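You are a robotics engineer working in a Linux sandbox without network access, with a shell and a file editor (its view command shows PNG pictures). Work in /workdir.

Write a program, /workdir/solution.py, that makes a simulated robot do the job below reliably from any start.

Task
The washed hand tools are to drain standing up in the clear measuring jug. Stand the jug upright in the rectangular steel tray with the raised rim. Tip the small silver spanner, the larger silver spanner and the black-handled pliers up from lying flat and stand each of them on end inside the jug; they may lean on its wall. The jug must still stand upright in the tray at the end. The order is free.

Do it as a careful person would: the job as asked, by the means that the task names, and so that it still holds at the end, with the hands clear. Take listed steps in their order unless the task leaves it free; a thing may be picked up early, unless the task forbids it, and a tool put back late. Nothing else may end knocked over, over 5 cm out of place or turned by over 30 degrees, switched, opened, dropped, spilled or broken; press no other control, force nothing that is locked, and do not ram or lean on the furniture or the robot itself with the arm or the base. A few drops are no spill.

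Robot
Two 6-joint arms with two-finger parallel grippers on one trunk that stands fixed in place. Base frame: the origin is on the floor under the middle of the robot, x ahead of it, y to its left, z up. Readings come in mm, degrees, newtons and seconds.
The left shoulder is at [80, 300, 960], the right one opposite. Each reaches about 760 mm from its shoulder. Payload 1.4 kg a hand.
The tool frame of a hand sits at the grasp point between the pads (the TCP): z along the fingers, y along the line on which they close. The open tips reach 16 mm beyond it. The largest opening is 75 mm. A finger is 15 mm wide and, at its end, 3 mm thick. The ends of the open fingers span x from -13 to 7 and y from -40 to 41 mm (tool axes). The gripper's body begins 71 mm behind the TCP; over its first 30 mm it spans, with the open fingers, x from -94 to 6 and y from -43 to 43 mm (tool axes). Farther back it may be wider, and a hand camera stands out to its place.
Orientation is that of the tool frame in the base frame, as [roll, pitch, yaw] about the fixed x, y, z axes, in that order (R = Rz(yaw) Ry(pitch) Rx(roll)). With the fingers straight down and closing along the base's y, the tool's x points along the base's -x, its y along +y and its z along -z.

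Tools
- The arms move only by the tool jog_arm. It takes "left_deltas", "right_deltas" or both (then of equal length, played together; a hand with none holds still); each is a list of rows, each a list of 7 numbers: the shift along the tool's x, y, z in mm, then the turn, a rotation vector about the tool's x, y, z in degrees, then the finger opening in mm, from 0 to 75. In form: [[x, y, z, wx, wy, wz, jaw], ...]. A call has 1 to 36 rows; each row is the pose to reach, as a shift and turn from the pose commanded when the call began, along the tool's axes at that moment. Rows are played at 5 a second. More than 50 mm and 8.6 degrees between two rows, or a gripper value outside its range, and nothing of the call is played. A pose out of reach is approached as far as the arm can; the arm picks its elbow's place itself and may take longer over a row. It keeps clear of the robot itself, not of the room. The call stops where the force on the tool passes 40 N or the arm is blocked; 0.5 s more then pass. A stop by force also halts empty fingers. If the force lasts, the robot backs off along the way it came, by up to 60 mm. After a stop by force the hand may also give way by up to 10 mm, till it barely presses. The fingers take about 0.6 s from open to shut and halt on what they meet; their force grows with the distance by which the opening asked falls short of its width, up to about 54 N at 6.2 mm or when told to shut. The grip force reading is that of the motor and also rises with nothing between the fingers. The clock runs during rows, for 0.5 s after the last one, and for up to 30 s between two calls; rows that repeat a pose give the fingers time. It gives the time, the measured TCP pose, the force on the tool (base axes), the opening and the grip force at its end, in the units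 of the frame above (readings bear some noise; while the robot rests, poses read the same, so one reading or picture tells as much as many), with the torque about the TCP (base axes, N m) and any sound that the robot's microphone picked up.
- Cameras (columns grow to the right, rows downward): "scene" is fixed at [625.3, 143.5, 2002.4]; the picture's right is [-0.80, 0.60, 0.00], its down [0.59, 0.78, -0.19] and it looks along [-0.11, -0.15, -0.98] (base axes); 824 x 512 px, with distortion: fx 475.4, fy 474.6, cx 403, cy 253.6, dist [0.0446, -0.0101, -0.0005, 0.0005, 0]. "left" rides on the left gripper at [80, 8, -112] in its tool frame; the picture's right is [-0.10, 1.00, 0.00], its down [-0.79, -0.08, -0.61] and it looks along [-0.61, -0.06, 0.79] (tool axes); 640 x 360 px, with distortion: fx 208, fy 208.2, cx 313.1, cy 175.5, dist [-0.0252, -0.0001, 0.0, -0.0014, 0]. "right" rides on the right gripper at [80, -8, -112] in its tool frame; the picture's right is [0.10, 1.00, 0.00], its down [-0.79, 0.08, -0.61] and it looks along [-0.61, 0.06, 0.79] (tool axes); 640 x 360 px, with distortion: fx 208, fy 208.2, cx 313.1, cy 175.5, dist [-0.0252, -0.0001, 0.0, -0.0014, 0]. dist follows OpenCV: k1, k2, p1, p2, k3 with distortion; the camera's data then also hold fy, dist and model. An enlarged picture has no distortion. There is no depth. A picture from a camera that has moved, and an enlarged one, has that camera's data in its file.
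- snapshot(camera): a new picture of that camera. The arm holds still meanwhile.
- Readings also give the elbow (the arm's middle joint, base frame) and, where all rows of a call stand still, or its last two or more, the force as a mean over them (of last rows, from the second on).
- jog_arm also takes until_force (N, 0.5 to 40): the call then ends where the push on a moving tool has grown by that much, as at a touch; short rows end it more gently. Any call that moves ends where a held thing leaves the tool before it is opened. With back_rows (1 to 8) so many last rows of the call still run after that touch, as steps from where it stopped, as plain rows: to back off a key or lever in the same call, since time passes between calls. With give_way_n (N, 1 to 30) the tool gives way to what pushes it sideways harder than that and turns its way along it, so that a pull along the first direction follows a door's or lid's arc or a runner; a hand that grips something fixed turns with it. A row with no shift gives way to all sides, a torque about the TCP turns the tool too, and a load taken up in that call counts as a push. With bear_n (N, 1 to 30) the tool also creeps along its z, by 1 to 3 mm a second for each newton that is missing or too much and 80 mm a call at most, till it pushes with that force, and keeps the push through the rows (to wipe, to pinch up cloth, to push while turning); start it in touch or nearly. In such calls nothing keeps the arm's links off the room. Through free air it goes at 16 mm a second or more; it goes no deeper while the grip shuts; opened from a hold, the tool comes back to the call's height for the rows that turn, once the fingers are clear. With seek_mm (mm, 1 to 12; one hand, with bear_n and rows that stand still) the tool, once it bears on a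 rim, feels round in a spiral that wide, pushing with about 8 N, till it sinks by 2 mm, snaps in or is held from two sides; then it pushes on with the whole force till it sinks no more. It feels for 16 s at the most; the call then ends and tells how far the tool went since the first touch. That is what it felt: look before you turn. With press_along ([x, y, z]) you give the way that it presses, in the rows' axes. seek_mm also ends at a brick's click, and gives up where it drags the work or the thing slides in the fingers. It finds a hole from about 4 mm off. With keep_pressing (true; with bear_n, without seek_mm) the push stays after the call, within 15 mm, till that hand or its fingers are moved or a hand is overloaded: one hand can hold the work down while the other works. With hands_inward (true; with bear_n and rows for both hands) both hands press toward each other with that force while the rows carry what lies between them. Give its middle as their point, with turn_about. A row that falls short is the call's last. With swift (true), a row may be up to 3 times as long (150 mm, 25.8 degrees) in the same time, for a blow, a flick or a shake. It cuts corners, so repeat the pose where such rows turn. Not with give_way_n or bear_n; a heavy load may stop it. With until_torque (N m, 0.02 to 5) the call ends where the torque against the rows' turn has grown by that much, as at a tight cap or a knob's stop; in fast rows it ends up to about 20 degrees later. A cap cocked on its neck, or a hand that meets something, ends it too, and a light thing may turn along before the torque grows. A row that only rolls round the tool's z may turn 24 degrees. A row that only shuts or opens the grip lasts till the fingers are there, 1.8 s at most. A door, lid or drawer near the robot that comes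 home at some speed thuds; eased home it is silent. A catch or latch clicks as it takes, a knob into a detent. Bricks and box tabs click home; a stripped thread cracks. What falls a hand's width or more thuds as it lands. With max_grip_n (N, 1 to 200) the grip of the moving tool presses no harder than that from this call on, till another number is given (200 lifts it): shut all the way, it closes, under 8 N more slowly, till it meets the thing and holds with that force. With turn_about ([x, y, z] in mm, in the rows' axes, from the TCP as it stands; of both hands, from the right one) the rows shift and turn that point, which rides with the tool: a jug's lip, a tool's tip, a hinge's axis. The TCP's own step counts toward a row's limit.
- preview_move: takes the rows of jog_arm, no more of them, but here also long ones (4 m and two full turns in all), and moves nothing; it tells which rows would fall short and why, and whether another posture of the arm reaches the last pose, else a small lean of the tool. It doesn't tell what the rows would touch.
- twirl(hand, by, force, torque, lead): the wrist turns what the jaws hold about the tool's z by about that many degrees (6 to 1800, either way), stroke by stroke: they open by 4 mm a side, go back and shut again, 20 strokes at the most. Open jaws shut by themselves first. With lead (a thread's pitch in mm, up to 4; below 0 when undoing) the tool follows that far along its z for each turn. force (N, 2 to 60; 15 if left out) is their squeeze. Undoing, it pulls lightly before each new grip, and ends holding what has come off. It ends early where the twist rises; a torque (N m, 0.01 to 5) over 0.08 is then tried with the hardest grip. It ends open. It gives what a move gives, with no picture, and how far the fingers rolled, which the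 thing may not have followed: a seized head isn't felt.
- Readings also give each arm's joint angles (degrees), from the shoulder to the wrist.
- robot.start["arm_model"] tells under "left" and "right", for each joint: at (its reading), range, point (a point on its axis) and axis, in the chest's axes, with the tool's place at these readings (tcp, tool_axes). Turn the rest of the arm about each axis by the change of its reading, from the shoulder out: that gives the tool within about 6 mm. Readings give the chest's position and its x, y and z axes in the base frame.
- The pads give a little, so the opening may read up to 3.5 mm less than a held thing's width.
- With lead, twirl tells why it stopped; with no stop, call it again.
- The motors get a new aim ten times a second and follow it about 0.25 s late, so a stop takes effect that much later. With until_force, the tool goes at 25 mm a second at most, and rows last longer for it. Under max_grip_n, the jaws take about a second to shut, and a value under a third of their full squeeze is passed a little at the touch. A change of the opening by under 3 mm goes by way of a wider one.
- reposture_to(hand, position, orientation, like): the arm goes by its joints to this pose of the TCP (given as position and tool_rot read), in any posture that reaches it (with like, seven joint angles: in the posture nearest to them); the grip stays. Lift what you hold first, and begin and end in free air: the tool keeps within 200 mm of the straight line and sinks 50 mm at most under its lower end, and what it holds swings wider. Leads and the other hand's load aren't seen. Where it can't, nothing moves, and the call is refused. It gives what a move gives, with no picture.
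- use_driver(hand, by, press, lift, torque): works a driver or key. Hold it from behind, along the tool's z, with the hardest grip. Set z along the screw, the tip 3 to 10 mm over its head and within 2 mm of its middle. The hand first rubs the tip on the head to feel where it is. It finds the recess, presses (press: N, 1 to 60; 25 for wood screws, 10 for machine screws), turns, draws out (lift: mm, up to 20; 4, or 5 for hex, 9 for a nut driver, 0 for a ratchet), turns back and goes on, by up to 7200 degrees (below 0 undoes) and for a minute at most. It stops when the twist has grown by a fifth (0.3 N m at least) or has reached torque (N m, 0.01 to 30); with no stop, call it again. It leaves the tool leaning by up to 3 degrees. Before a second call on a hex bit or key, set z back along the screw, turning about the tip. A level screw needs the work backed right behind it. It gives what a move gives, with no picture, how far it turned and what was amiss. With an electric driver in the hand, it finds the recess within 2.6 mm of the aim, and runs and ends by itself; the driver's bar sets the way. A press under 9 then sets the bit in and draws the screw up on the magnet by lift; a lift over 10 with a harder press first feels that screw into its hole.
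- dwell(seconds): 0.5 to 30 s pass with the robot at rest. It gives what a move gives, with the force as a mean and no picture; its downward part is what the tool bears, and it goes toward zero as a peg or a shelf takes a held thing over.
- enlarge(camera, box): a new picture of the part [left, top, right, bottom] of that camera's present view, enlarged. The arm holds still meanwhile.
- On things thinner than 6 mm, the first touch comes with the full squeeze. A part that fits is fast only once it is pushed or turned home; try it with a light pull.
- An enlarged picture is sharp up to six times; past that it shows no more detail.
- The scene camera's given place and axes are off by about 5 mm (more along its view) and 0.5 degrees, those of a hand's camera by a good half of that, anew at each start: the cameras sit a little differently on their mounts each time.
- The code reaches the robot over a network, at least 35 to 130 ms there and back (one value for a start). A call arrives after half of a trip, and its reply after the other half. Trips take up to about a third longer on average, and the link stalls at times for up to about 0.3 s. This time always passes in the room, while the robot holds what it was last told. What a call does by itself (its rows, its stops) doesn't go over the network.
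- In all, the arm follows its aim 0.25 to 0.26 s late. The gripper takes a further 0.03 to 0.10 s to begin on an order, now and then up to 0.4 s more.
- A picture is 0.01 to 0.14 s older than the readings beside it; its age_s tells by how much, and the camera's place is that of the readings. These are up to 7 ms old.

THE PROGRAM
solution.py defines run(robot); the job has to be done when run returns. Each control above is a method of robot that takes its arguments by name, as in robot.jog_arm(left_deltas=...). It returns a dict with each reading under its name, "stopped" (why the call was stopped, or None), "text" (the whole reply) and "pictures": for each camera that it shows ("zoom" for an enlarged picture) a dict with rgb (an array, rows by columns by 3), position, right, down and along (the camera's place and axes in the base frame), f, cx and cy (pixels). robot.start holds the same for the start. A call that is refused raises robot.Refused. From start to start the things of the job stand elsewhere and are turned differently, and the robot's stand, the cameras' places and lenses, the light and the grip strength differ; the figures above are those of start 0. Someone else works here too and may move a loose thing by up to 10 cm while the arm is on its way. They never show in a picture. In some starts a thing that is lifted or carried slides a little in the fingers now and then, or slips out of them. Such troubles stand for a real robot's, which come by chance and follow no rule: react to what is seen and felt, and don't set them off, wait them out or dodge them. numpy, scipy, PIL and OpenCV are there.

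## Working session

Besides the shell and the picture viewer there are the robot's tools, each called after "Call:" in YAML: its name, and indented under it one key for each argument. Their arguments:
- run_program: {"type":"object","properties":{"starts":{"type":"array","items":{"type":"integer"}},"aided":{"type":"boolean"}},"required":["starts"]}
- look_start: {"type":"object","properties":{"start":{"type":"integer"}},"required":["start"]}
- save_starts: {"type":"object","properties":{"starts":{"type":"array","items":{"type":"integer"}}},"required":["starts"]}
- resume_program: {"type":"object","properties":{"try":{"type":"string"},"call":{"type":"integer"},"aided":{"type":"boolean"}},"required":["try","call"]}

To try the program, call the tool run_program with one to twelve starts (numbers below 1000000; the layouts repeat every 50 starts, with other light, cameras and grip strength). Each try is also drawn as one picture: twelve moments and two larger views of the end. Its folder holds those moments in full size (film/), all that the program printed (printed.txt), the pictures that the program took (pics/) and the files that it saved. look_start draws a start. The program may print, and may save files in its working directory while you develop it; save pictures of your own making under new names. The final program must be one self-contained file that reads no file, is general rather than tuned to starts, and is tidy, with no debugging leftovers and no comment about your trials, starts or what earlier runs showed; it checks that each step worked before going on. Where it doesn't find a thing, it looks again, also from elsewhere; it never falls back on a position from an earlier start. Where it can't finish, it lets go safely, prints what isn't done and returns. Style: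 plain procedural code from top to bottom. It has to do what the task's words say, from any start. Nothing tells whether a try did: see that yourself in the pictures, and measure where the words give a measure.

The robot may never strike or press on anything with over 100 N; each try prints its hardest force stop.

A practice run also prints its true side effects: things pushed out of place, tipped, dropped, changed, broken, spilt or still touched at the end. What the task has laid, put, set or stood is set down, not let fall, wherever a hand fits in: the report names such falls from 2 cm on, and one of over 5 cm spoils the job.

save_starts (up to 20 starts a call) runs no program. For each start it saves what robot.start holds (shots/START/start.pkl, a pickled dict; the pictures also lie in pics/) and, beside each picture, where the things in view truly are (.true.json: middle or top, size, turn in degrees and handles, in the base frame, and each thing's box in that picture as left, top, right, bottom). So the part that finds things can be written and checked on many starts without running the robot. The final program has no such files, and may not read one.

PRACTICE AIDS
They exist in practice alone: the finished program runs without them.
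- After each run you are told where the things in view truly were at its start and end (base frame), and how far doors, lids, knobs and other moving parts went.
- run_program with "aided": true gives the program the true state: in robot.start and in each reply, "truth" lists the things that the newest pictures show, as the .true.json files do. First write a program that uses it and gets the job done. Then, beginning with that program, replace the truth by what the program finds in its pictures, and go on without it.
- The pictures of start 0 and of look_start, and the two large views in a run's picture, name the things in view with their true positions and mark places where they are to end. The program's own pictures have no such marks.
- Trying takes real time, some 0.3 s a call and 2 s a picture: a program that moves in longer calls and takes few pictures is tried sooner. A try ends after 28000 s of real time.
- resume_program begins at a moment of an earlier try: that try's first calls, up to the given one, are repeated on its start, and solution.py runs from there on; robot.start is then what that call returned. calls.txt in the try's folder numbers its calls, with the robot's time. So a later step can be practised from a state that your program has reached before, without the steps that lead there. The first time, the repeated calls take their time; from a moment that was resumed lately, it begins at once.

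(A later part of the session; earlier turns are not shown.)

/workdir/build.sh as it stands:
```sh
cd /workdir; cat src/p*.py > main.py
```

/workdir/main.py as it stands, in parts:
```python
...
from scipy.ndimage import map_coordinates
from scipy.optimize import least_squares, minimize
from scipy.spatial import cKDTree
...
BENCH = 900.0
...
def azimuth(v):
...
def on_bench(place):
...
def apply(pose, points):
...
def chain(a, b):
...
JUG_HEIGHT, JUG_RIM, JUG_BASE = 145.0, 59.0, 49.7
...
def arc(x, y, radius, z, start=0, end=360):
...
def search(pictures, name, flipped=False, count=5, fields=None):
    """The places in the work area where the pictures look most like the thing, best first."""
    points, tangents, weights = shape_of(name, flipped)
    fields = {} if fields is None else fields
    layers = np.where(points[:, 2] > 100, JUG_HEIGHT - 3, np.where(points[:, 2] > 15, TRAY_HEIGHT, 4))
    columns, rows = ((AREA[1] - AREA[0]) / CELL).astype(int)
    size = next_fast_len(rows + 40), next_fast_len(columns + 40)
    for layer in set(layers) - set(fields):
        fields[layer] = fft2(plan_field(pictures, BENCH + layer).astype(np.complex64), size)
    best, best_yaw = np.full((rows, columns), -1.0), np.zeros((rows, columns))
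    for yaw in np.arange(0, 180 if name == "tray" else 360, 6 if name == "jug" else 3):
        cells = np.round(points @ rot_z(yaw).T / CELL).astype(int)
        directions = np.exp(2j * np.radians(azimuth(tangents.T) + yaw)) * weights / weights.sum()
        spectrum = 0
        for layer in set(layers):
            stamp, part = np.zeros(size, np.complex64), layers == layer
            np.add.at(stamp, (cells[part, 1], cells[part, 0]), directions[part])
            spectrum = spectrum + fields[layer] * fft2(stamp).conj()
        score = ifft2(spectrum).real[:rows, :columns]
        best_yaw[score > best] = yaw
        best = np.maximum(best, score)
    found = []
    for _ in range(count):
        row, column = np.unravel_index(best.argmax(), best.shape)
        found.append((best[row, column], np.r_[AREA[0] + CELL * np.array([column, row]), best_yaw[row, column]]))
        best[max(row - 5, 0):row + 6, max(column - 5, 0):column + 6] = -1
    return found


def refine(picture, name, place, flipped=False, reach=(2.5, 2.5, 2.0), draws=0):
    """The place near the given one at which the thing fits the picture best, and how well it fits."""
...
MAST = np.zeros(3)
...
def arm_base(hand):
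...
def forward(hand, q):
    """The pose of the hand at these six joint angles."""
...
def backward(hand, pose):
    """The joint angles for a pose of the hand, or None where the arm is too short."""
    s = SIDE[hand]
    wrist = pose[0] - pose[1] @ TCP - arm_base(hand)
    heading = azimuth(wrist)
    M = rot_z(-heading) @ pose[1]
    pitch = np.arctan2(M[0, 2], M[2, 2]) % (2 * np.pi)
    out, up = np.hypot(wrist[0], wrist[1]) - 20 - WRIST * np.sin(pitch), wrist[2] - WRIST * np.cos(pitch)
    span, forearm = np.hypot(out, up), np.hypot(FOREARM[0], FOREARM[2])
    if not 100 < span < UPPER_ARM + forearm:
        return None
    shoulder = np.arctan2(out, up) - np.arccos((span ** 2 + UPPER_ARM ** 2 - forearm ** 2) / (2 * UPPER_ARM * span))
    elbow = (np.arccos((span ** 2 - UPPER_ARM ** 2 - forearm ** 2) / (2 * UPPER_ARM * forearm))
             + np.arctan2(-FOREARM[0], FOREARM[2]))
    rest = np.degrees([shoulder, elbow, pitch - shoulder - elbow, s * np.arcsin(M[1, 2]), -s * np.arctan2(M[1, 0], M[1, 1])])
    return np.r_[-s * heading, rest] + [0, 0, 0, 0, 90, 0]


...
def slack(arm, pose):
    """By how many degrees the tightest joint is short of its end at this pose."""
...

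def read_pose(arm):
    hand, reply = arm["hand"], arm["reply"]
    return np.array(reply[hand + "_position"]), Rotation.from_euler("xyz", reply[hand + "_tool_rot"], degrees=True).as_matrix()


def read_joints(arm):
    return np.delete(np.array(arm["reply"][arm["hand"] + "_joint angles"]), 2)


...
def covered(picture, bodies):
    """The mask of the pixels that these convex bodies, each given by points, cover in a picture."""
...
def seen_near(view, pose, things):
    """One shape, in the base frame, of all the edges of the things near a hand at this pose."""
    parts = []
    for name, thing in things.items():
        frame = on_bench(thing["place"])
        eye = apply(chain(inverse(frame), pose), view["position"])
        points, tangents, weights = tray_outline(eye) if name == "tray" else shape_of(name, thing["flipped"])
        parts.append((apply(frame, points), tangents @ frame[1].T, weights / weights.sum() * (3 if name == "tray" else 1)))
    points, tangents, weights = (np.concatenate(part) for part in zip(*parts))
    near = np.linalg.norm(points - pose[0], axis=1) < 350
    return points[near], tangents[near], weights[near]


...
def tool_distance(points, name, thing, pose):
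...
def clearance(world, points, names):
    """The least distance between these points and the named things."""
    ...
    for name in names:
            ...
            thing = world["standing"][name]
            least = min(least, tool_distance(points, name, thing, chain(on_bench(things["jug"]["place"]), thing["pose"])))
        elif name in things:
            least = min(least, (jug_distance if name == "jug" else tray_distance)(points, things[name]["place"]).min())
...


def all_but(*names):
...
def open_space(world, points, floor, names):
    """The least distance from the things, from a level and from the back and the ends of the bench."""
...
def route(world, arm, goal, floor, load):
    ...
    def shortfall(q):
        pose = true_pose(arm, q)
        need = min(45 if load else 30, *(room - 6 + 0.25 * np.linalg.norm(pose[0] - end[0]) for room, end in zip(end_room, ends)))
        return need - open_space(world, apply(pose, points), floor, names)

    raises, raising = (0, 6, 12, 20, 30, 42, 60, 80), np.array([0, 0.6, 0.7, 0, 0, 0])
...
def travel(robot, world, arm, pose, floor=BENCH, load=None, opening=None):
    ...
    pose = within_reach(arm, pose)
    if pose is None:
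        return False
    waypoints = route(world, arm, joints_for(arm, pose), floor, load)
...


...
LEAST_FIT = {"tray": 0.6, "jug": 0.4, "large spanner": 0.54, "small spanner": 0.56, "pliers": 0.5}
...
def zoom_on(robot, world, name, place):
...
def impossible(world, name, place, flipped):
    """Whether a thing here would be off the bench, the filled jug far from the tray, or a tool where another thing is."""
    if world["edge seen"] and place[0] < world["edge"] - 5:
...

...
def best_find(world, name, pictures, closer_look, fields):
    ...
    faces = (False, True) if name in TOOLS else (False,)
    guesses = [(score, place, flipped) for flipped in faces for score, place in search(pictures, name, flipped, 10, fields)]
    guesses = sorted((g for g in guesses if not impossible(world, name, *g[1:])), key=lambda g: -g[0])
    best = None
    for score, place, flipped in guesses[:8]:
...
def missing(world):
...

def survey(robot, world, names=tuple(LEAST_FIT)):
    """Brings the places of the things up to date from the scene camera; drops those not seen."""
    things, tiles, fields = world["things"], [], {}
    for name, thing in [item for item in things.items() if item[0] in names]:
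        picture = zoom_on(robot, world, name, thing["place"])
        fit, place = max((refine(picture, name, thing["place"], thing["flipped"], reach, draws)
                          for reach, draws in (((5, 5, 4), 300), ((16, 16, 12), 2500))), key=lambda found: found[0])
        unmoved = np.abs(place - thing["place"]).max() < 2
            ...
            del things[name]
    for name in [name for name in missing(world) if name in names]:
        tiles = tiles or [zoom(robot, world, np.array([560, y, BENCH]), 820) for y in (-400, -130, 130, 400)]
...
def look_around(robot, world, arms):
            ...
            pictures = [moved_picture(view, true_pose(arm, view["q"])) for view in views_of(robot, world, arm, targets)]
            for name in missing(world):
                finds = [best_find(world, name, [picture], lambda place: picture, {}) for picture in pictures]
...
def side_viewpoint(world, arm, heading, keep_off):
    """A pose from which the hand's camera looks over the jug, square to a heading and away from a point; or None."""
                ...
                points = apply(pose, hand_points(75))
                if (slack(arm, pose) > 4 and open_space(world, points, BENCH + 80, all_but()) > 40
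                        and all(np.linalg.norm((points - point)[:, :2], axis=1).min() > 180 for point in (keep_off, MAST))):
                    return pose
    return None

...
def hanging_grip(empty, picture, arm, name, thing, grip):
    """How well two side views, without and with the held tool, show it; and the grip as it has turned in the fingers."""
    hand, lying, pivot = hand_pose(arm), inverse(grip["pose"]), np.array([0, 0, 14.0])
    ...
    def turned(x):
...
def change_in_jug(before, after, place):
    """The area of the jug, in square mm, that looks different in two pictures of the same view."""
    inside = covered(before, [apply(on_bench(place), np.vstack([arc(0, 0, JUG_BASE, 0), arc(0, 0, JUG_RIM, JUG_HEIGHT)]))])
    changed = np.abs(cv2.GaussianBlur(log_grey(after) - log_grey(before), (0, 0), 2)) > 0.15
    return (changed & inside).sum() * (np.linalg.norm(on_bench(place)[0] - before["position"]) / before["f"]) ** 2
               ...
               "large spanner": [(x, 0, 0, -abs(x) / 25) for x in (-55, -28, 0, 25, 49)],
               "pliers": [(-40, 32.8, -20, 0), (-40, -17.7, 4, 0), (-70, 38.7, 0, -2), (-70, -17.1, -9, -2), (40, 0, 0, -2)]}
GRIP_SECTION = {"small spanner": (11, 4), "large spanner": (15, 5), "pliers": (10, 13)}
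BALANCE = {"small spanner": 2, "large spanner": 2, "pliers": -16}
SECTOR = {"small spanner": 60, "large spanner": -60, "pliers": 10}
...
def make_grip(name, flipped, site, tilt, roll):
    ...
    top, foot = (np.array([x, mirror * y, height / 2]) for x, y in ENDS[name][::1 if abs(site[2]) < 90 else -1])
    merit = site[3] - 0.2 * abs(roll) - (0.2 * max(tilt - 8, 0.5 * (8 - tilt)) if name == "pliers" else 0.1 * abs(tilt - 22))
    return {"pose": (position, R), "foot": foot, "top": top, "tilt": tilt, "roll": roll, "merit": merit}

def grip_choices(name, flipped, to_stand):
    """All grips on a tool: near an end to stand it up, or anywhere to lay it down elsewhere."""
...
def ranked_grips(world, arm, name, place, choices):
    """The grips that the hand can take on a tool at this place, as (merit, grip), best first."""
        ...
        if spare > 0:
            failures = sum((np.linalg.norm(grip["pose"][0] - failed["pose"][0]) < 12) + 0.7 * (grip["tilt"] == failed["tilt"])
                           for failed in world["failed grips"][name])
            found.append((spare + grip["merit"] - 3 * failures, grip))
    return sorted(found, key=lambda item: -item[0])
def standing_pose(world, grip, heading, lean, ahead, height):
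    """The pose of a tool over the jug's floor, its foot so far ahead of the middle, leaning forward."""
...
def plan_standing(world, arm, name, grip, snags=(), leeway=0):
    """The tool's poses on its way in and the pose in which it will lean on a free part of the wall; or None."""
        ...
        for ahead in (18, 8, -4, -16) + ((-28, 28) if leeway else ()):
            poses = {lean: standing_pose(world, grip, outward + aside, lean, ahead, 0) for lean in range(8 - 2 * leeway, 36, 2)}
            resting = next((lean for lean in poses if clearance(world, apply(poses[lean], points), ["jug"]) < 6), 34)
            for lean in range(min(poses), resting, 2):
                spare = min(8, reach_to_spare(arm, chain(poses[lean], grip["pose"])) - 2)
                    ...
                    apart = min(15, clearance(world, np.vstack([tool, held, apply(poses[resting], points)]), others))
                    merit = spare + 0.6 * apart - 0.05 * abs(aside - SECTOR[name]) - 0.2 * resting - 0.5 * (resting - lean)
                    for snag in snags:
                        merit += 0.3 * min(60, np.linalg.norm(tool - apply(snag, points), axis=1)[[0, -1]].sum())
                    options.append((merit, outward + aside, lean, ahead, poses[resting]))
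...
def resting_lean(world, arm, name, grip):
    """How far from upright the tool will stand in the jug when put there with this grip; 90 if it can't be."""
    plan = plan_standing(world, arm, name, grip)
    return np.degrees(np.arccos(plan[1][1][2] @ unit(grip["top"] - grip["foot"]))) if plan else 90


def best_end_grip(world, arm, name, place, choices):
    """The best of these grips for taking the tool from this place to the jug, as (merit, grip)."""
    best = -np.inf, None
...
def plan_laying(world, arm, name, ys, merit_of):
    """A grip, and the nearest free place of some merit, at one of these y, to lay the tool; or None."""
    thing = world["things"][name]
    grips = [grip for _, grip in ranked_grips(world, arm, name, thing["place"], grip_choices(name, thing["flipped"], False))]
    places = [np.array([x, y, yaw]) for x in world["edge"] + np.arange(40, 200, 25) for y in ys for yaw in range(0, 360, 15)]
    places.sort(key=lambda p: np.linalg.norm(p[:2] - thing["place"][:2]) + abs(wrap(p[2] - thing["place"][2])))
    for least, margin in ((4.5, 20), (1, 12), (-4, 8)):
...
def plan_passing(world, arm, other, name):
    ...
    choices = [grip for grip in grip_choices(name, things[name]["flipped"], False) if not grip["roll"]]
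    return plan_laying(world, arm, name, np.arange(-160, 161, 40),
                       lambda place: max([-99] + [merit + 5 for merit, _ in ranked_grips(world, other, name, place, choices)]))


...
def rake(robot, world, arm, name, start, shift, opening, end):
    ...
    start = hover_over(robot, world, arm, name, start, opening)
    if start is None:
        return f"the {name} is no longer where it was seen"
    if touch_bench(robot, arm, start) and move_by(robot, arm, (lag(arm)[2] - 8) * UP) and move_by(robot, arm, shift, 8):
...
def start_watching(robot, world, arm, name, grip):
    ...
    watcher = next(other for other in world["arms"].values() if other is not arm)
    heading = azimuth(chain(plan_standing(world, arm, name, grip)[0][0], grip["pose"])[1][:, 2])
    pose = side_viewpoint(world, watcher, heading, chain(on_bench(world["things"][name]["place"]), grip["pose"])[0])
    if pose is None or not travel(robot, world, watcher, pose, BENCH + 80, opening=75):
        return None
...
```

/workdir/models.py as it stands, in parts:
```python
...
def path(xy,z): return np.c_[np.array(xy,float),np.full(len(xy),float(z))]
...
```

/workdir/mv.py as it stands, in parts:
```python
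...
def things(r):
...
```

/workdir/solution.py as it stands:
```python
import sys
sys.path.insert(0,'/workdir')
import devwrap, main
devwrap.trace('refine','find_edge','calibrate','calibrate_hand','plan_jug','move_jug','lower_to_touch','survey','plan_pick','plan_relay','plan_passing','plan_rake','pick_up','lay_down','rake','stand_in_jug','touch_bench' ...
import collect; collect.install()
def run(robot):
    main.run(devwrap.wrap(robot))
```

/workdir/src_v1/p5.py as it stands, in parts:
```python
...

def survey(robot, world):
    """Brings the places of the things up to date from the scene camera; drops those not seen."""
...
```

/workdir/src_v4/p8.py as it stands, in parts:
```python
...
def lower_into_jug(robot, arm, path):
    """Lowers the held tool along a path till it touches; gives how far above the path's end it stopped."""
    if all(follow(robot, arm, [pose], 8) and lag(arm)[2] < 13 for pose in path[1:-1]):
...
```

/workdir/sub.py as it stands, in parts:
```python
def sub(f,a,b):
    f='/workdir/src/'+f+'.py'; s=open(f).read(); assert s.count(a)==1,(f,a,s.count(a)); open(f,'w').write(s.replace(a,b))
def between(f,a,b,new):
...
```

```bash
cd /workdir && cat sub.py && cat > /tmp/tidy.py <<'E'
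import sys; sys.path.insert(0,'/workdir')
from sub import *
sub('p1','from scipy.optimize import least_squares, minimize','from scipy.optimize import minimize')
between('p3','def read_pose(arm):','def read_joints(arm):','')
sub('p3','''    rest = np.degrees([shoulder, elbow, pitch - shoulder - elbow, s * np.arcsin(M[1, 2]), -s * np.arctan2(M[1, 0], M[1, 1])])
    return np.r_[-s * heading, rest] + [0, 0, 0, 0, 90, 0]
''','''    swing, roll = np.pi / 2 + s * np.arcsin(M[1, 2]), -s * np.arctan2(M[1, 0], M[1, 1])
    return np.r_[-s * heading, np.degrees([shoulder, elbow, pitch - shoulder - elbow, swing, roll])]
''')
sub('p3','''        parts.append((apply(frame, points), tangents @ frame[1].T, weights / weights.sum() * (3 if name == "tray" else 1)))
''','''        share = 3 if name == "tray" else 1
        parts.append((apply(frame, points), tangents @ frame[1].T, share * weights / weights.sum()))
''')
sub('p4','''            least = min(least, tool_distance(points, name, thing, chain(on_bench(things["jug"]["place"]), thing["pose"])))
''','''            pose = chain(on_bench(things["jug"]["place"]), thing["pose"])
            least = min(least, tool_distance(points, name, thing, pose))
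''')
sub('p4','''        need = min(45 if load else 30, *(room - 6 + 0.25 * np.linalg.norm(pose[0] - end[0]) for room, end in zip(end_room, ends)))
        return need - open_space(world, apply(pose, points), floor, names)
''','''        near_ends = [room - 6 + 0.25 * np.linalg.norm(pose[0] - end[0]) for room, end in zip(end_room, ends)]
        return min(45 if load else 30, *near_ends) - open_space(world, apply(pose, points), floor, names)
''')
sub('p5','''    """Whether a thing here would be off the bench, the filled jug far from the tray, or a tool where another thing is."""''',
 '''    """Whether a thing here would be off the bench or in another thing, or the filled jug far from the tray."""''')
sub('p5','''    guesses = [(score, place, flipped) for flipped in faces for score, place in search(pictures, name, flipped, 10, fields)]
''','''    guesses = [(score, place, flipped) for flipped in faces
               for score, place in search(pictures, name, flipped, 10, fields)]
''')
sub('p5','''def survey(robot, world, names=tuple(LEAST_FIT)):''','''def survey(robot, world):''')
sub('p5','''    for name, thing in [item for item in things.items() if item[0] in names]:''','''    for name, thing in list(things.items()):''')
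sub('p5','''    for name in [name for name in missing(world) if name in names]:''','''    for name in missing(world):''')
sub('p5','''                if (slack(arm, pose) > 4 and open_space(world, points, BENCH + 80, all_but()) > 40
                        and all(np.linalg.norm((points - point)[:, :2], axis=1).min() > 180 for point in (keep_off, MAST))):
                    return pose
''','''                apart = min(np.linalg.norm((points - point)[:, :2], axis=1).min() for point in (keep_off, MAST))
                if apart > 180 and slack(arm, pose) > 4 and open_space(world, points, BENCH + 80, all_but()) > 40:
                    return pose
''')
sub('p5','''    """How well two side views, without and with the held tool, show it; and the grip as it has turned in the fingers."""''',
 '''    """How well two side views, without and with the held tool, show it; and the grip as the tool has turned."""''')
sub('p5','''    inside = covered(before, [apply(on_bench(place), np.vstack([arc(0, 0, JUG_BASE, 0), arc(0, 0, JUG_RIM, JUG_HEIGHT)]))])
''','''    body = np.vstack([arc(0, 0, JUG_BASE, 0), arc(0, 0, JUG_RIM, JUG_HEIGHT)])
    inside = covered(before, [apply(on_bench(place), body)])
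''')
sub('p6','''    found = []
    for toward, shift in ((shoulder, 0), (shoulder, 25), (shoulder, 60), (arm_base(arm["hand"]), 20), (arm_base(arm["hand"]), 40)):
''','''    own_shoulder, found = arm_base(arm["hand"]), []
    for toward, shift in ((shoulder, 0), (shoulder, 25), (shoulder, 60), (own_shoulder, 20), (own_shoulder, 40)):
''')
sub('p7','''               "pliers": [(-40, 32.8, -20, 0), (-40, -17.7, 4, 0), (-70, 38.7, 0, -2), (-70, -17.1, -9, -2), (40, 0, 0, -2)]}''',
'''               "pliers": [(-40, 32.8, -20, 0), (-40, -17.7, 4, 0), (-70, 38.7, 0, -2), (-70, -17.1, -9, -2),
                          (40, 0, 0, -2)]}''')
sub('p7','''    merit = site[3] - 0.2 * abs(roll) - (0.2 * max(tilt - 8, 0.5 * (8 - tilt)) if name == "pliers" else 0.1 * abs(tilt - 22))
''','''    tilt_cost = 0.2 * max(tilt - 8, 0.5 * (8 - tilt)) if name == "pliers" else 0.1 * abs(tilt - 22)
    merit = site[3] - 0.2 * abs(roll) - tilt_cost
''')
sub('p7','''            failures = sum((np.linalg.norm(grip["pose"][0] - failed["pose"][0]) < 12) + 0.7 * (grip["tilt"] == failed["tilt"])
                           for failed in world["failed grips"][name])
''','''            failures = sum((np.linalg.norm(grip["pose"][0] - failed["pose"][0]) < 12)
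                           + 0.7 * (grip["tilt"] == failed["tilt"]) for failed in world["failed grips"][name])
''')
sub('p7','''            poses = {lean: standing_pose(world, grip, outward + aside, lean, ahead, 0) for lean in range(8 - 2 * leeway, 36, 2)}
''','''            poses = {lean: standing_pose(world, grip, outward + aside, lean, ahead, 0)
                     for lean in range(8 - 2 * leeway, 36, 2)}
''')
sub('p7','''                    merit = spare + 0.6 * apart - 0.05 * abs(aside - SECTOR[name]) - 0.2 * resting - 0.5 * (resting - lean)
''','''                    merit = spare + 0.6 * apart - 0.05 * abs(aside - SECTOR[name])
                    merit -= 0.2 * resting + 0.5 * (resting - lean)
''')
sub('p7','''    grips = [grip for _, grip in ranked_grips(world, arm, name, thing["place"], grip_choices(name, thing["flipped"], False))]
    places = [np.array([x, y, yaw]) for x in world["edge"] + np.arange(40, 200, 25) for y in ys for yaw in range(0, 360, 15)]
''','''    choices = grip_choices(name, thing["flipped"], False)
    grips = [grip for _, grip in ranked_grips(world, arm, name, thing["place"], choices)]
    xs = world["edge"] + np.arange(40, 200, 25)
    places = [np.array([x, y, yaw]) for x in xs for y in ys for yaw in range(0, 360, 15)]
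''')
sub('p7','''    return plan_laying(world, arm, name, np.arange(-160, 161, 40),
                       lambda place: max([-99] + [merit + 5 for merit, _ in ranked_grips(world, other, name, place, choices)]))
''','''
    def merit_of(place):
        return max((merit + 5 for merit, _ in ranked_grips(world, other, name, place, choices)), default=-np.inf)

    return plan_laying(world, arm, name, np.arange(-160, 161, 40), merit_of)
''')
sub('p8','''    """Lowers the held tool along''','''    """Lowers the held tool along''')
E
python /tmp/tidy.py; sed -n 75,80p src/p8.py; grep -n "no longer\|does not stand\|its place" src/*.py; grep -n "read_pose" *.py | grep -v "^main.py"
```

```text
def sub(f,a,b):
    f='/workdir/src/'+f+'.py'; s=open(f).read(); assert s.count(a)==1,(f,a,s.count(a)); open(f,'w').write(s.replace(a,b))
def between(f,a,b,new):
    f='/workdir/src/'+f+'.py'; s=open(f).read(); i=s.index(a); j=s.index(b,i+1) if b else len(s); open(f,'w').write(s[:i]+new+s[j:])
        move_by(robot, arm, -lag(arm) * [1, 1, 0], 8)
    move_by(robot, arm, HOVER * UP + lag(arm) - 8 * unit(shift), 10)
    park(robot, world, arm)
    if refine(zoom_on(robot, world, name, thing["place"]), name, thing["place"], thing["flipped"])[0] > 0.8 * thing["fit"]:
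        return f"the {name} did not follow the fingers"
    thing["place"] = end
src/p6.py:88:    """Sets the pinched jug down in the tray or else back in its place; gives what went wrong, or None."""
src/p6.py:98:        trouble = "the tray is no longer where it was seen" if arrived else "the jug met something"
src/p6.py:116:        return "the jug is no longer where it was seen"
src/p8.py:27:        return f"the {name} is no longer where it was seen"
src/p8.py:55:        return f"the {name} did not get to its place"
src/p8.py:73:        return f"the {name} is no longer where it was seen"
src/p8.py:120:            trouble = "the jug is no longer where it was seen"
src/p9.py:54:    open_points = [] if jug_in_tray(world) else ["the jug does not stand in the tray"]
src/p9.py:55:    return open_points + [f"the {name} does not stand in the jug" for name in TOOLS if name not in world["standing"]]
devwrap.py:47:                    pm,Rm=main.read_pose({'hand':h,'reply':r}); e=f"err {pm-p} {main.turn_vector(Rm@R.T)} at {main.hand_pose({**a,'reply':r})[0]}".replace('  ',' ')
t_cal2.py:12:    tool=read_pose({'hand':hand,'reply':S}); pic=S['pictures'][hand]
```

```bash
cd /workdir && cat > /tmp/tidy2.py <<'E'
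import sys; sys.path.insert(0,'/workdir')
from sub import *
sub('p8','''    if pose is None:
        return f"the {name} is no longer where it was seen"''','''    if pose is None:
        return f"the {name} did not show under the hand"''')
sub('p8','''    if start is None:
        return f"the {name} is no longer where it was seen"''','''    if start is None:
        return f"the {name} did not show under the hand"''')
sub('p8','did not get to its place','did not get to the new place')
sub('p8','''    if refine(zoom_on(robot, world, name, thing["place"]), name, thing["place"], thing["flipped"])[0] > 0.8 * thing["fit"]:
''','''    picture = zoom_on(robot, world, name, thing["place"])
    if refine(picture, name, thing["place"], thing["flipped"])[0] > 0.8 * thing["fit"]:
''')
sub('p9','''["the jug does not stand in the tray"]''','''["standing the jug in the tray"]''')
sub('p9','''f"the {name} does not stand in the jug"''','''f"standing the {name} in the jug"''')
sub('p8','''    heading = azimuth(chain(plan_standing(world, arm, name, grip)[0][0], grip["pose"])[1][:, 2])
    pose = side_viewpoint(world, watcher, heading, chain(on_bench(world["things"][name]["place"]), grip["pose"])[0])
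''','''    plan = plan_standing(world, arm, name, grip)
    if plan is None:
        return None
    heading = azimuth(chain(plan[0][0], grip["pose"])[1][:, 2])
    pose = side_viewpoint(world, watcher, heading, chain(on_bench(world["things"][name]["place"]), grip["pose"])[0])
''')
E
python /tmp/tidy2.py; sh build.sh
python - <<'E'
s=open('/workdir/devwrap.py').read()
s=s.replace("pm,Rm=main.read_pose({'hand':h,'reply':r})","pm,Rm=np.array(r[h+'_position']),main.Rotation.from_euler('xyz',r[h+'_tool_rot'],degrees=True).as_matrix()")
open('/workdir/devwrap.py','w').write(s)
E
awk 'length>120{print NR": "length}' main.py; python - <<'E'
import sys; sys.path.insert(0,'/workdir')
import main, numpy as np
rng=np.random.default_rng(0); worst=0
for h in('left','right'):
    for _ in range(300):
        q=rng.uniform([-60,-20,35,-60,20,-100],[60,60,150,80,160,100])
        b=main.backward(h,main.forward(h,q))
        if b is not None and np.abs(b-q).max()<1: worst+=1
print(worst)
E
cat t_stress.py | head -50; nproc
```

```text
594
from t_jug import *
def arms_for(rng,k):
    A={h:new_arm(h) for h in SIDE}
    if k>=20:
        for a in A.values(): a['offsets']=rng.normal(size=6)*[.5,.5,.5,2.5,2,2.5]; a['shift']=rng.normal(size=3)*[9,7,4]
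    return A
def solve(w,A):
    o=[]
    for it in range(22):
        waiting=[n for n in TOOLS if n in w['things']]
        if not waiting: return True,o
        p=plan_tools(w,A)
        if p is None: return False,o+['FAIL',{n:w['things'][n]['place'].round().astype(int).tolist() for n in waiting},w['edge'],w['things']['jug']['place'].round().tolist()]
        act,a,n,r=p; h='R' if a['hand']=='right' else ''
        if act is put_in_jug:
            g=r[0]; P=plan_standing(w,a,n,g)[1]; w['standing'][n]=w['things'].pop(n); w['standing'][n]['pose']=chain(inverse(on_bench(w['things']['jug']['place'])),P); o.append(h+n[0]+(f"b{g['roll']}" if g['roll'] else '')+(f"x{g['pose'][0][0]:.0f}a{g['tilt']}L{g['lean']:.0f}" if n[0]=='s' else ''))
        elif act is relay: o.append(f"{h}{n[0]}:lay({np.linalg.norm(r[1][:2]-w['things'][n]['place'][:2]):.0f})"); w['things'][n]['place']=r[1]
        else: o.append(f"{h}{n[0]}:rake{r[2]}({np.linalg.norm(r[3][:2]-w['things'][n]['place'][:2]):.0f})"); w['things'][n]['place']=r[3]
    return False,o
def case(k,movable=TOOLS+('tray','jug')):
    rng=np.random.default_rng(k); w=layout(k%20); A=arms_for(rng,k); T=w['things']; n=''
    if k%20==3: T['tray']['place']=np.array([636,-96,-74.])
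    for m in TOOLS: T[m]['flipped']=bool(rng.integers(2)) and m!='pliers'
    if k>=20:
        n=movable[rng.integers(len(movable))]; p0=T[n]['place']
        for _ in range(500):
            ang=rng.uniform(0,6.283); p=p0+np.r_[rng.uniform(30,100)*np.array([np.cos(ang),np.sin(ang)]),rng.uniform(-70,70)]
            pts=apply(on_bench(p),shape_of(n,T[n]['flipped'])[0][::2])
            if pts[:,0].min()>w['edge']+8 and clearance(w,pts,all_but(n))>3 and pts[:,0].max()<w['edge']+(340 if n in TOOLS else 320): T[n]['place']=p; break
    for a in nearer_first(A,T['jug']):
        p=plan_jug(w,a)
        if p: T['jug']['place']=p[1]+np.r_[rng.normal(size=2)*5,0]; return w,A,n
    return None,A,(n,T['jug']['place'],T['tray']['place'])
if __name__=='__main__':
    for k in range(int(sys.argv[1]),int(sys.argv[2])):
        t=time.time(); w,A,n=case(k)
        if w is None: print(k,'no jug plan',n); continue
        ok,o=solve(w,A)
        if k<20 or not ok or len(o)>7: print(k,n[:2],ok,*o,f'{time.time()-t:.0f}s',flush=True)
2
```

```bash
cd /workdir && cp -r src src_v5 && (time (python t_stress.py 0 65 > /tmp/st1.txt 2>&1 & python t_stress.py 65 130 > /tmp/st2.txt 2>&1; wait)); cut -c1-200 /tmp/st1.txt /tmp/st2.txt
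```

```text
0  True sx-52a30L16 l p:lay(29) pb10 2s
1  True sx48a30L20 l:lay(30) l pb-10 2s
2  True s:lay(5) sx-51a24L16 l pb-10 2s
3  True s:lay(89) sx63a12L20 l:rake75(80) l p:rake0(54) p:lay(58) pb-10 5s
4  True sx47a24L16 l:lay(24) l pb-10 3s
5  True s:lay(30) sx-52a30L16 l pb-10 2s
6  True s:lay(15) sx48a30L20 l p:lay(87) p 4s
7  True sx-52a30L16 l p:lay(73) pb-10 2s
8  True sx-51a24L16 l:rake0(60) l p:rake0(160) p 2s
9  True s:rake75(70) sx-51a24L20 l:rake0(27) l p:rake0(160) p 3s
10  True sx-51a24L16 l:rake75(140) l p:rake0(46) pb-10 2s
11  True sx-52a30L16 l:lay(25) l pb10 2s
12  True sx48a30L16 l:lay(93) l p:lay(41) pb10 3s
13  True s:lay(9) sx48a30L16 l p 2s
14  True s:lay(8) sx48a30L20 l p:lay(64) pb-10 3s
15  True sx-52a30L16 l:lay(6) l p:lay(18) pb10 3s
16  True sx-52a30L16 l p:lay(29) pb10 3s
17  True sx-51a24L16 l pb10 1s
18  True sx48a30L16 l:lay(33) l p:lay(79) p 2s
19  True s:lay(23) sx-51a24L16 l p:rake0(32) pb-10 2s
23 tr True Rs:lay(490) Rsx48a30L16 l:rake75(90) l:lay(209) Rl:lay(525) Rl p:rake0(62) pb-10 16s
79 tr True s:lay(252) Rs:lay(210) Rsx63a12L20 l:lay(138) Rl:lay(251) Rl p:rake0(70) p:lay(38) pb-10 22s
129 no jug plan ('tray', array([ 537.5, -317.5,  -68. ]), array([679.9,  72.8,  91.2]))
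real	3m3.592s
user	5m53.124s
sys	0m0.124s
```

```bash
cd /workdir && cp main.py solution.py
```

```text
(no output)
```

Call:
run_program:
  starts: [156]

```text
start 156: the program ran to its end; ended at 444 s after 291 calls; force stops 0; side effects: none; picture: runs/030_start156/film.png
truly, at the start (base frame, mm): measuring jug middle [548.0, -274.0, 972.0], turned -45.0 degrees; drying tray top [458.0, 30.0, 901.0], turned 59.0 degrees; spanner middle [528.0, 293.0, 903.0], turned 94.0 degrees; oil jug top [538.0, -264.0, 904.0], turned -45.0 degrees; spanner middle [432.0, 326.0, 904.0], turned 82.0 degrees; circlip pliers middle [582.0, 475.0, 905.0], turned 62.0 degrees; steel tongs middle [466.0, -636.0, 908.0], turned -90.0 degrees; drying tray middle [458.0, 30.0, 909.0], turned 59.0 degrees; pliers handle middle [600.0, 444.0, 906.0], turned to -0.0 degrees (shut 0.0, open 14.0); neutral switch middle [689.0, 154.0, 910.0], turned -135.0 degrees; spanners drawer middle [510.0, -300.0, 740.0], slid to 0.0 (shut 0.0, open 400.0); pump drive gear middle [711.0, 204.0, 907.0], turned -96.0 degrees; pump ring gear middle [716.0, 204.0, 907.0], turned -95.0 degrees; breather middle [692.0, 133.0, 907.0], turned 37.0 degrees
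truly, at the end (base frame, mm): measuring jug middle [465.0, 17.0, 976.0], turned -51.0 degrees; drying tray top [458.0, 30.0, 901.0], turned 59.0 degrees; spanner middle [476.0, 29.0, 971.0], turned 20.0 degrees; oil jug top [456.0, 28.0, 908.0], turned -51.0 degrees; spanner middle [443.0, -8.0, 993.0], turned 67.0 degrees; circlip pliers middle [449.0, 14.0, 987.0], turned 149.0 degrees; steel tongs middle [466.0, -636.0, 908.0], turned -90.0 degrees; inspection cover middle [450.0, 760.0, 904.0], turned -90.0 degrees
truly, parts that move: pliers handle turns from 0 (shut) to 14 (open) degrees: -0 at the start, -0 to -0 on the way, -0 at the end; spanners drawer slides from 0 (shut) to 400 (open) mm: 0 at the start, 0 to 0 on the way, 0 at the end; bolted input shaft turns from 0 (shut) to 360 (open) degrees: 0 at the start, 0 to 0 on the way, 0 at the end; bearings drawer slides from 0 (shut) to 400 (open) mm: 0 at the start, 0 to 0 on the way, 0 at the end; bolt shank slides from 0 (shut) to 63 (open) mm: 0 at the start, 0 to 0 on the way, 0 at the end; inner mounting bolt turns from 0 (shut) to 14283 (open) degrees: 0 at the start, 0 to 0 on the way, 0 at the end
Looking again: the jug slipped out of the fingers.
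The jug stands in the tray with all three tools in it.
```

View /workdir/runs/030_start156/film.png

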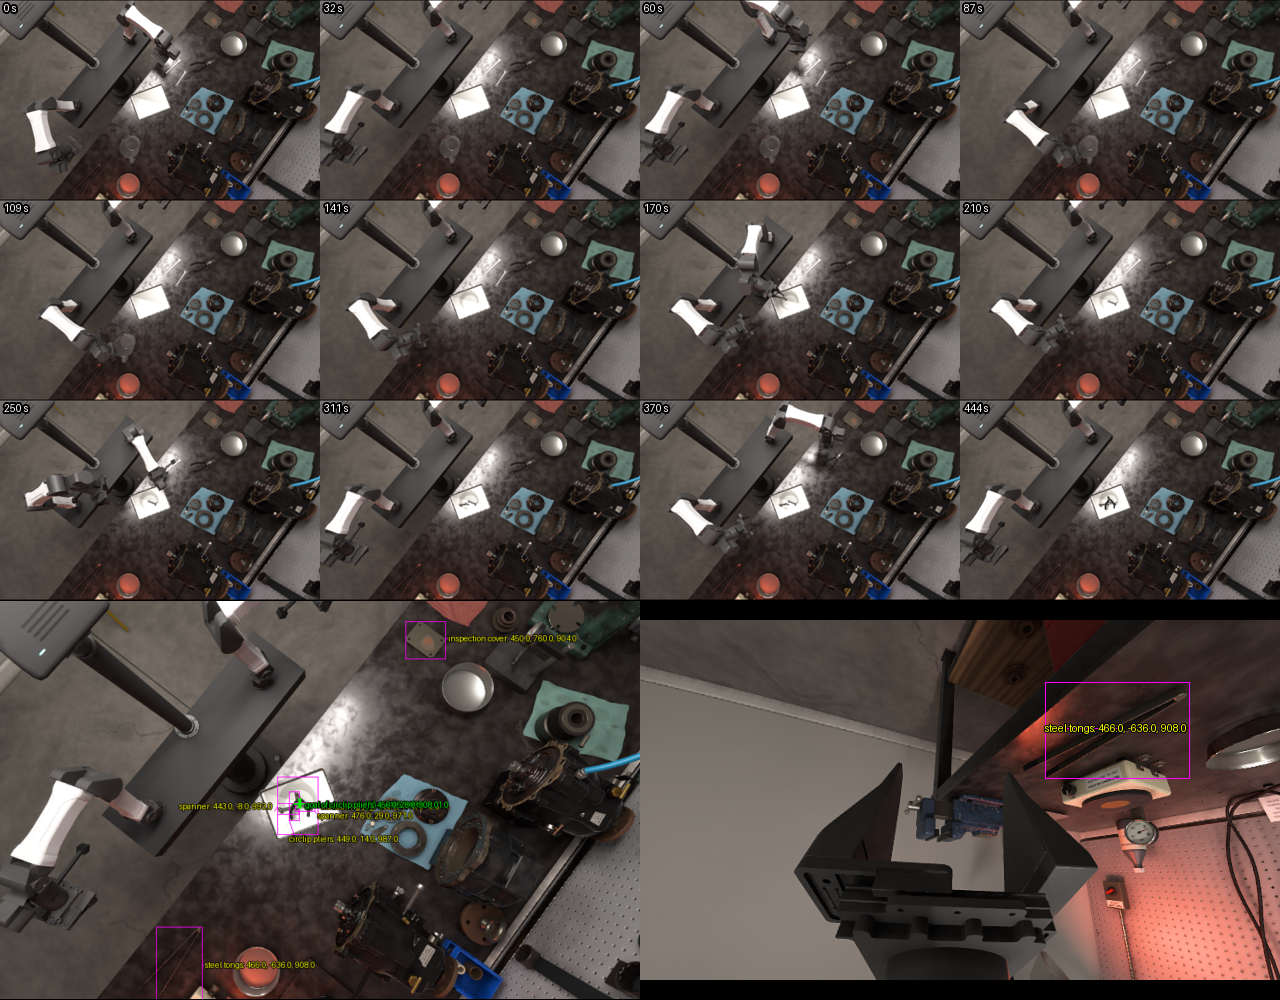

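Call:
run_program:
  starts: [20,21,22,23,24]

```text
start 20: the program ran to its end; ended at 587 s after 383 calls; force stops 0; side effects: none; picture: runs/031_start20/film.png
truly, at the start (base frame, mm): measuring jug middle [579.0, -238.0, 972.0], turned 13.0 degrees; drying tray top [421.0, 113.0, 901.0], turned 97.0 degrees; spanner middle [389.0, 473.0, 903.0], turned -55.0 degrees; oil jug top [565.0, -241.0, 904.0], turned 13.0 degrees; spanner middle [487.0, 469.0, 904.0], turned -100.0 degrees; circlip pliers middle [569.0, 373.0, 905.0], turned 90.0 degrees; drying tray middle [421.0, 113.0, 909.0], turned 97.0 degrees; steel tongs middle [466.0, -586.0, 908.0], turned -90.0 degrees; pliers handle middle [599.0, 355.0, 906.0], turned to -0.0 degrees (shut 0.0, open 14.0); neutral switch middle [689.0, 204.0, 910.0], turned -135.0 degrees; heater dial middle [555.0, -718.0, 936.0], turned to 0.0 degrees (shut 0.0, open 90.0); breather middle [692.0, 183.0, 907.0], turned 37.0 degrees; pump drive gear middle [711.0, 254.0, 907.0], turned -96.0 degrees; washer middle [690.0, 162.0, 901.0], turned -90.0 degrees; pump ring gear middle [716.0, 254.0, 907.0], turned -95.0 degrees; spanners drawer middle [510.0, -250.0, 740.0], slid to 0.0 (shut 0.0, open 400.0)
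truly, at the end (base frame, mm): measuring jug middle [446.0, 113.0, 976.0], turned 14.0 degrees; drying tray top [421.0, 113.0, 901.0], turned 97.0 degrees; spanner middle [466.0, 113.0, 977.0], turned -165.0 degrees; oil jug top [432.0, 110.0, 908.0], turned 14.0 degrees; spanner middle [436.0, 68.0, 994.0], turned -88.0 degrees; circlip pliers middle [569.0, 373.0, 905.0], turned 90.0 degrees; steel tongs middle [466.0, -586.0, 908.0], turned -90.0 degrees
truly, parts that move: pliers handle turns from 0 (shut) to 14 (open) degrees: -0 at the start, -0 to -0 on the way, -0 at the end; heater dial turns from 0 (shut) to 90 (open) degrees: 0 at the start, 0 to 0 on the way, 0 at the end; spanners drawer slides from 0 (shut) to 400 (open) mm: 0 at the start, 0 to 0 on the way, 0 at the end; bolted input shaft turns from 0 (shut) to 360 (open) degrees: 0 at the start, 0 to 0 on the way, 0 at the end; bolt shank slides from 0 (shut) to 42 (open) mm: 0 at the start, 0 to 0 on the way, 0 at the end; outer mounting bolt turns from 0 (shut) to 9474 (open) degrees: 0 at the start, 0 to 0 on the way, 0 at the end; bearings drawer slides from 0 (shut) to 400 (open) mm: 0 at the start, 0 to 0 on the way, 0 at the end; bolt shank slides from 0 (shut) to 63 (open) mm: 0 at the start, 0 to 0 on the way, 0 at the end
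Looking again: the fingers missed the jug's wall.
Looking again: the jug or the tray is not seen or is out of reach.
Looking again: the jug or the tray is not seen or is out of reach.
Not done: standing the jug in the tray.
Not done: standing the pliers in the jug.

start 21: the program ran to its end; ended at 472 s after 318 calls; force stops 0; side effects: none; picture: runs/031_start21/film.png
truly, at the start (base frame, mm): measuring jug middle [608.0, -296.0, 972.0], turned 121.0 degrees; drying tray top [540.0, -48.0, 901.0], turned -87.0 degrees; spanner middle [431.0, 195.0, 903.0], turned 51.0 degrees; oil jug top [615.0, -309.0, 904.0], turned 121.0 degrees; spanner middle [585.0, 179.0, 904.0], turned 171.0 degrees; circlip pliers middle [623.0, 329.0, 905.0], turned 108.0 degrees; spanners drawer middle [560.0, -400.0, 740.0], slid to 0.0 (shut 0.0, open 400.0); drying tray middle [540.0, -48.0, 909.0], turned -87.0 degrees; pliers handle middle [657.0, 321.0, 906.0], turned to -0.0 degrees (shut 0.0, open 14.0); bearings drawer middle [560.0, -400.0, 624.0], slid to 0.0 (shut 0.0, open 400.0); inspection cover middle [500.0, 660.0, 904.0], turned -90.0 degrees
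truly, at the end (base frame, mm): measuring jug middle [538.0, -50.0, 976.0], turned 170.0 degrees; drying tray top [540.0, -48.0, 901.0], turned -87.0 degrees; spanner middle [581.0, -78.0, 977.0], turned 126.0 degrees; spanner middle [562.0, -72.0, 988.0], turned -63.0 degrees; circlip pliers middle [543.0, -65.0, 988.0], turned 135.0 degrees; inspection cover middle [500.0, 660.0, 904.0], turned -90.0 degrees; steel tongs middle [516.0, -736.0, 908.0], turned -90.0 degrees
truly, parts that move: spanners drawer slides from 0 (shut) to 400 (open) mm: 0 at the start, 0 to 0 on the way, 0 at the end; pliers handle turns from 0 (shut) to 14 (open) degrees: -0 at the start, -0 to 1.5 on the way, 0 at the end; bearings drawer slides from 0 (shut) to 400 (open) mm: 0 at the start, 0 to 0 on the way, 0 at the end; bolted input shaft turns from 0 (shut) to 360 (open) degrees: 0 at the start, 0 to 0 on the way, 0 at the end; bolt shank slides from 0 (shut) to 42 (open) mm: 0 at the start, 0 to 0 on the way, 0 at the end; outer mounting bolt turns from 0 (shut) to 9474 (open) degrees: 0 at the start, 0 to 0 on the way, 0 at the end; bolt shank slides from 0 (shut) to 63 (open) mm: 0 at the start, 0 to 0 on the way, 0 at the end; inner mounting bolt turns from 0 (shut) to 14283 (open) degrees: 0 at the start, 0 to 0 on the way, 0 at the end
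The jug stands in the tray with all three tools in it.

start 22: the program ran to its end; ended at 475 s after 322 calls; force stops 0; side effects: none; picture: runs/031_start22/film.png
truly, at the start (base frame, mm): measuring jug middle [510.0, -332.0, 972.0], turned 43.0 degrees; drying tray top [546.0, 16.0, 901.0], turned 11.0 degrees; spanner middle [458.0, 495.0, 903.0], turned 45.0 degrees; oil jug top [499.0, -342.0, 904.0], turned 43.0 degrees; spanner middle [516.0, 321.0, 904.0], turned -100.0 degrees; circlip pliers middle [600.0, 350.0, 905.0], turned -90.0 degrees; pliers handle middle [570.0, 369.0, 906.0], turned to -0.0 degrees (shut 0.0, open 14.0); steel tongs middle [516.0, -636.0, 908.0], turned -90.0 degrees; spanners drawer middle [560.0, -300.0, 740.0], slid to 0.0 (shut 0.0, open 400.0); drying tray middle [546.0, 16.0, 909.0], turned 11.0 degrees; bearings drawer middle [560.0, -300.0, 624.0], slid to 0.0 (shut 0.0, open 400.0); steel parts dish middle [730.0, -480.0, 921.0], turned -90.0 degrees
truly, at the end (base frame, mm): measuring jug middle [545.0, 8.0, 976.0], turned 35.0 degrees; spanner middle [566.0, -19.0, 977.0], turned 158.0 degrees; oil jug top [533.0, 0.0, 908.0], turned 35.0 degrees; spanner middle [545.0, -25.0, 990.0], turned -76.0 degrees; circlip pliers middle [535.0, -9.0, 987.0], turned 169.0 degrees; steel tongs middle [516.0, -636.0, 908.0], turned -90.0 degrees; inspection cover middle [500.0, 760.0, 904.0], turned -90.0 degrees
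truly, parts that move: pliers handle turns from 0 (shut) to 14 (open) degrees: -0 at the start, -0 to 1.6 on the way, 0 at the end; spanners drawer slides from 0 (shut) to 400 (open) mm: 0 at the start, 0 to 0 on the way, 0 at the end; bearings drawer slides from 0 (shut) to 400 (open) mm: 0 at the start, 0 to 0 on the way, 0 at the end; bolted input shaft turns from 0 (shut) to 360 (open) degrees: 0 at the start, 0 to 0 on the way, 0 at the end; bolt shank slides from 0 (shut) to 63 (open) mm: 0 at the start, 0 to 0 on the way, 0 at the end
The jug stands in the tray with all three tools in it.

start 23: the program ran to its end; ended at 436 s after 284 calls; force stops 0; side effects: none; picture: runs/031_start23/film.png
truly, at the start (base frame, mm): measuring jug middle [505.0, -320.0, 972.0], turned 117.0 degrees; drying tray top [505.0, -5.0, 901.0], turned 1.0 degrees; spanner middle [466.0, 493.0, 903.0], turned -95.0 degrees; oil jug top [512.0, -333.0, 904.0], turned 117.0 degrees; spanner middle [530.0, 350.0, 904.0], turned -90.0 degrees; circlip pliers middle [600.0, 350.0, 905.0], turned -90.0 degrees; pliers handle middle [570.0, 369.0, 906.0], turned to -0.0 degrees (shut 0.0, open 14.0); spanners drawer middle [560.0, -300.0, 740.0], slid to 0.0 (shut 0.0, open 400.0); drying tray middle [505.0, -5.0, 909.0], turned 1.0 degrees; bearings drawer middle [560.0, -300.0, 624.0], slid to 0.0 (shut 0.0, open 400.0); steel tongs middle [516.0, -636.0, 908.0], turned -90.0 degrees
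truly, at the end (base frame, mm): measuring jug middle [508.0, -27.0, 976.0], turned -112.0 degrees; drying tray top [505.0, -5.0, 901.0], turned 1.0 degrees; spanner middle [550.0, -22.0, 978.0], turned -12.0 degrees; oil jug top [513.0, -14.0, 908.0], turned -112.0 degrees; spanner middle [525.0, -18.0, 983.0], turned -77.0 degrees; circlip pliers middle [515.0, -15.0, 988.0], turned 162.0 degrees; steel tongs middle [516.0, -636.0, 908.0], turned -90.0 degrees; inspection cover middle [500.0, 760.0, 904.0], turned -90.0 degrees
truly, parts that move: pliers handle turns from 0 (shut) to 14 (open) degrees: -0 at the start, -0 to -0 on the way, -0 at the end; spanners drawer slides from 0 (shut) to 400 (open) mm: 0 at the start, 0 to 0 on the way, 0 at the end; bearings drawer slides from 0 (shut) to 400 (open) mm: 0 at the start, 0 to 0 on the way, 0 at the end; bolted input shaft turns from 0 (shut) to 360 (open) degrees: 0 at the start, 0 to 0 on the way, 0 at the end; bolt shank slides from 0 (shut) to 42 (open) mm: 0 at the start, 0 to 0 on the way, 0 at the end; outer mounting bolt turns from 0 (shut) to 9474 (open) degrees: 0 at the start, 0 to 0 on the way, 0 at the end; heater dial turns from 0 (shut) to 90 (open) degrees: 0 at the start, 0 to 0 on the way, 0 at the end; inner mounting bolt turns from 0 (shut) to 14283 (open) degrees: 0 at the start, 0 to 0 on the way, 0 at the end
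Looking again: the small spanner did not show under the hand.
The jug stands in the tray with all three tools in it.

start 24: the program ran to its end; ended at 388 s after 255 calls; force stops 0; side effects: none; picture: runs/031_start24/film.png
truly, at the start (base frame, mm): measuring jug middle [619.0, -359.0, 972.0], turned 111.0 degrees; drying tray top [536.0, 18.0, 901.0], turned -84.0 degrees; spanner middle [455.0, 350.0, 903.0], turned -72.0 degrees; oil jug top [624.0, -373.0, 904.0], turned 111.0 degrees; spanner middle [530.0, 250.0, 904.0], turned -90.0 degrees; circlip pliers middle [599.0, 289.0, 905.0], turned -98.0 degrees; pliers handle middle [572.0, 312.0, 906.0], turned to -0.0 degrees (shut 0.0, open 14.0); spanners drawer middle [560.0, -400.0, 740.0], slid to 0.0 (shut 0.0, open 400.0); drying tray middle [536.0, 18.0, 909.0], turned -84.0 degrees; bearings drawer middle [560.0, -400.0, 624.0], slid to 0.0 (shut 0.0, open 400.0); inspection cover middle [500.0, 660.0, 904.0], turned -90.0 degrees
truly, at the end (base frame, mm): measuring jug middle [523.0, 12.0, 976.0], turned -170.0 degrees; drying tray top [536.0, 18.0, 901.0], turned -84.0 degrees; spanner middle [578.0, 7.0, 978.0], turned 156.0 degrees; oil jug top [538.0, 15.0, 908.0], turned -170.0 degrees; spanner middle [546.0, -3.0, 987.0], turned 108.0 degrees; circlip pliers middle [545.0, 14.0, 986.0], turned 154.0 degrees; inspection cover middle [500.0, 660.0, 904.0], turned -90.0 degrees; steel tongs middle [516.0, -736.0, 908.0], turned -90.0 degrees
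truly, parts that move: pliers handle turns from 0 (shut) to 14 (open) degrees: -0 at the start, -0 to -0 on the way, -0 at the end; spanners drawer slides from 0 (shut) to 400 (open) mm: 0 at the start, 0 to 0 on the way, 0 at the end; bearings drawer slides from 0 (shut) to 400 (open) mm: 0 at the start, 0 to 0 on the way, 0 at the end; bolted input shaft turns from 0 (shut) to 360 (open) degrees: 0 at the start, 0 to 0 on the way, 0 at the end; inner mounting bolt turns from 0 (shut) to 14283 (open) degrees: 0 at the start, 0 to 0 on the way, 0 at the end; bolt shank slides from 0 (shut) to 63 (open) mm: 0 at the start, 0 to 0 on the way, 0 at the end
The jug stands in the tray with all three tools in it.
```

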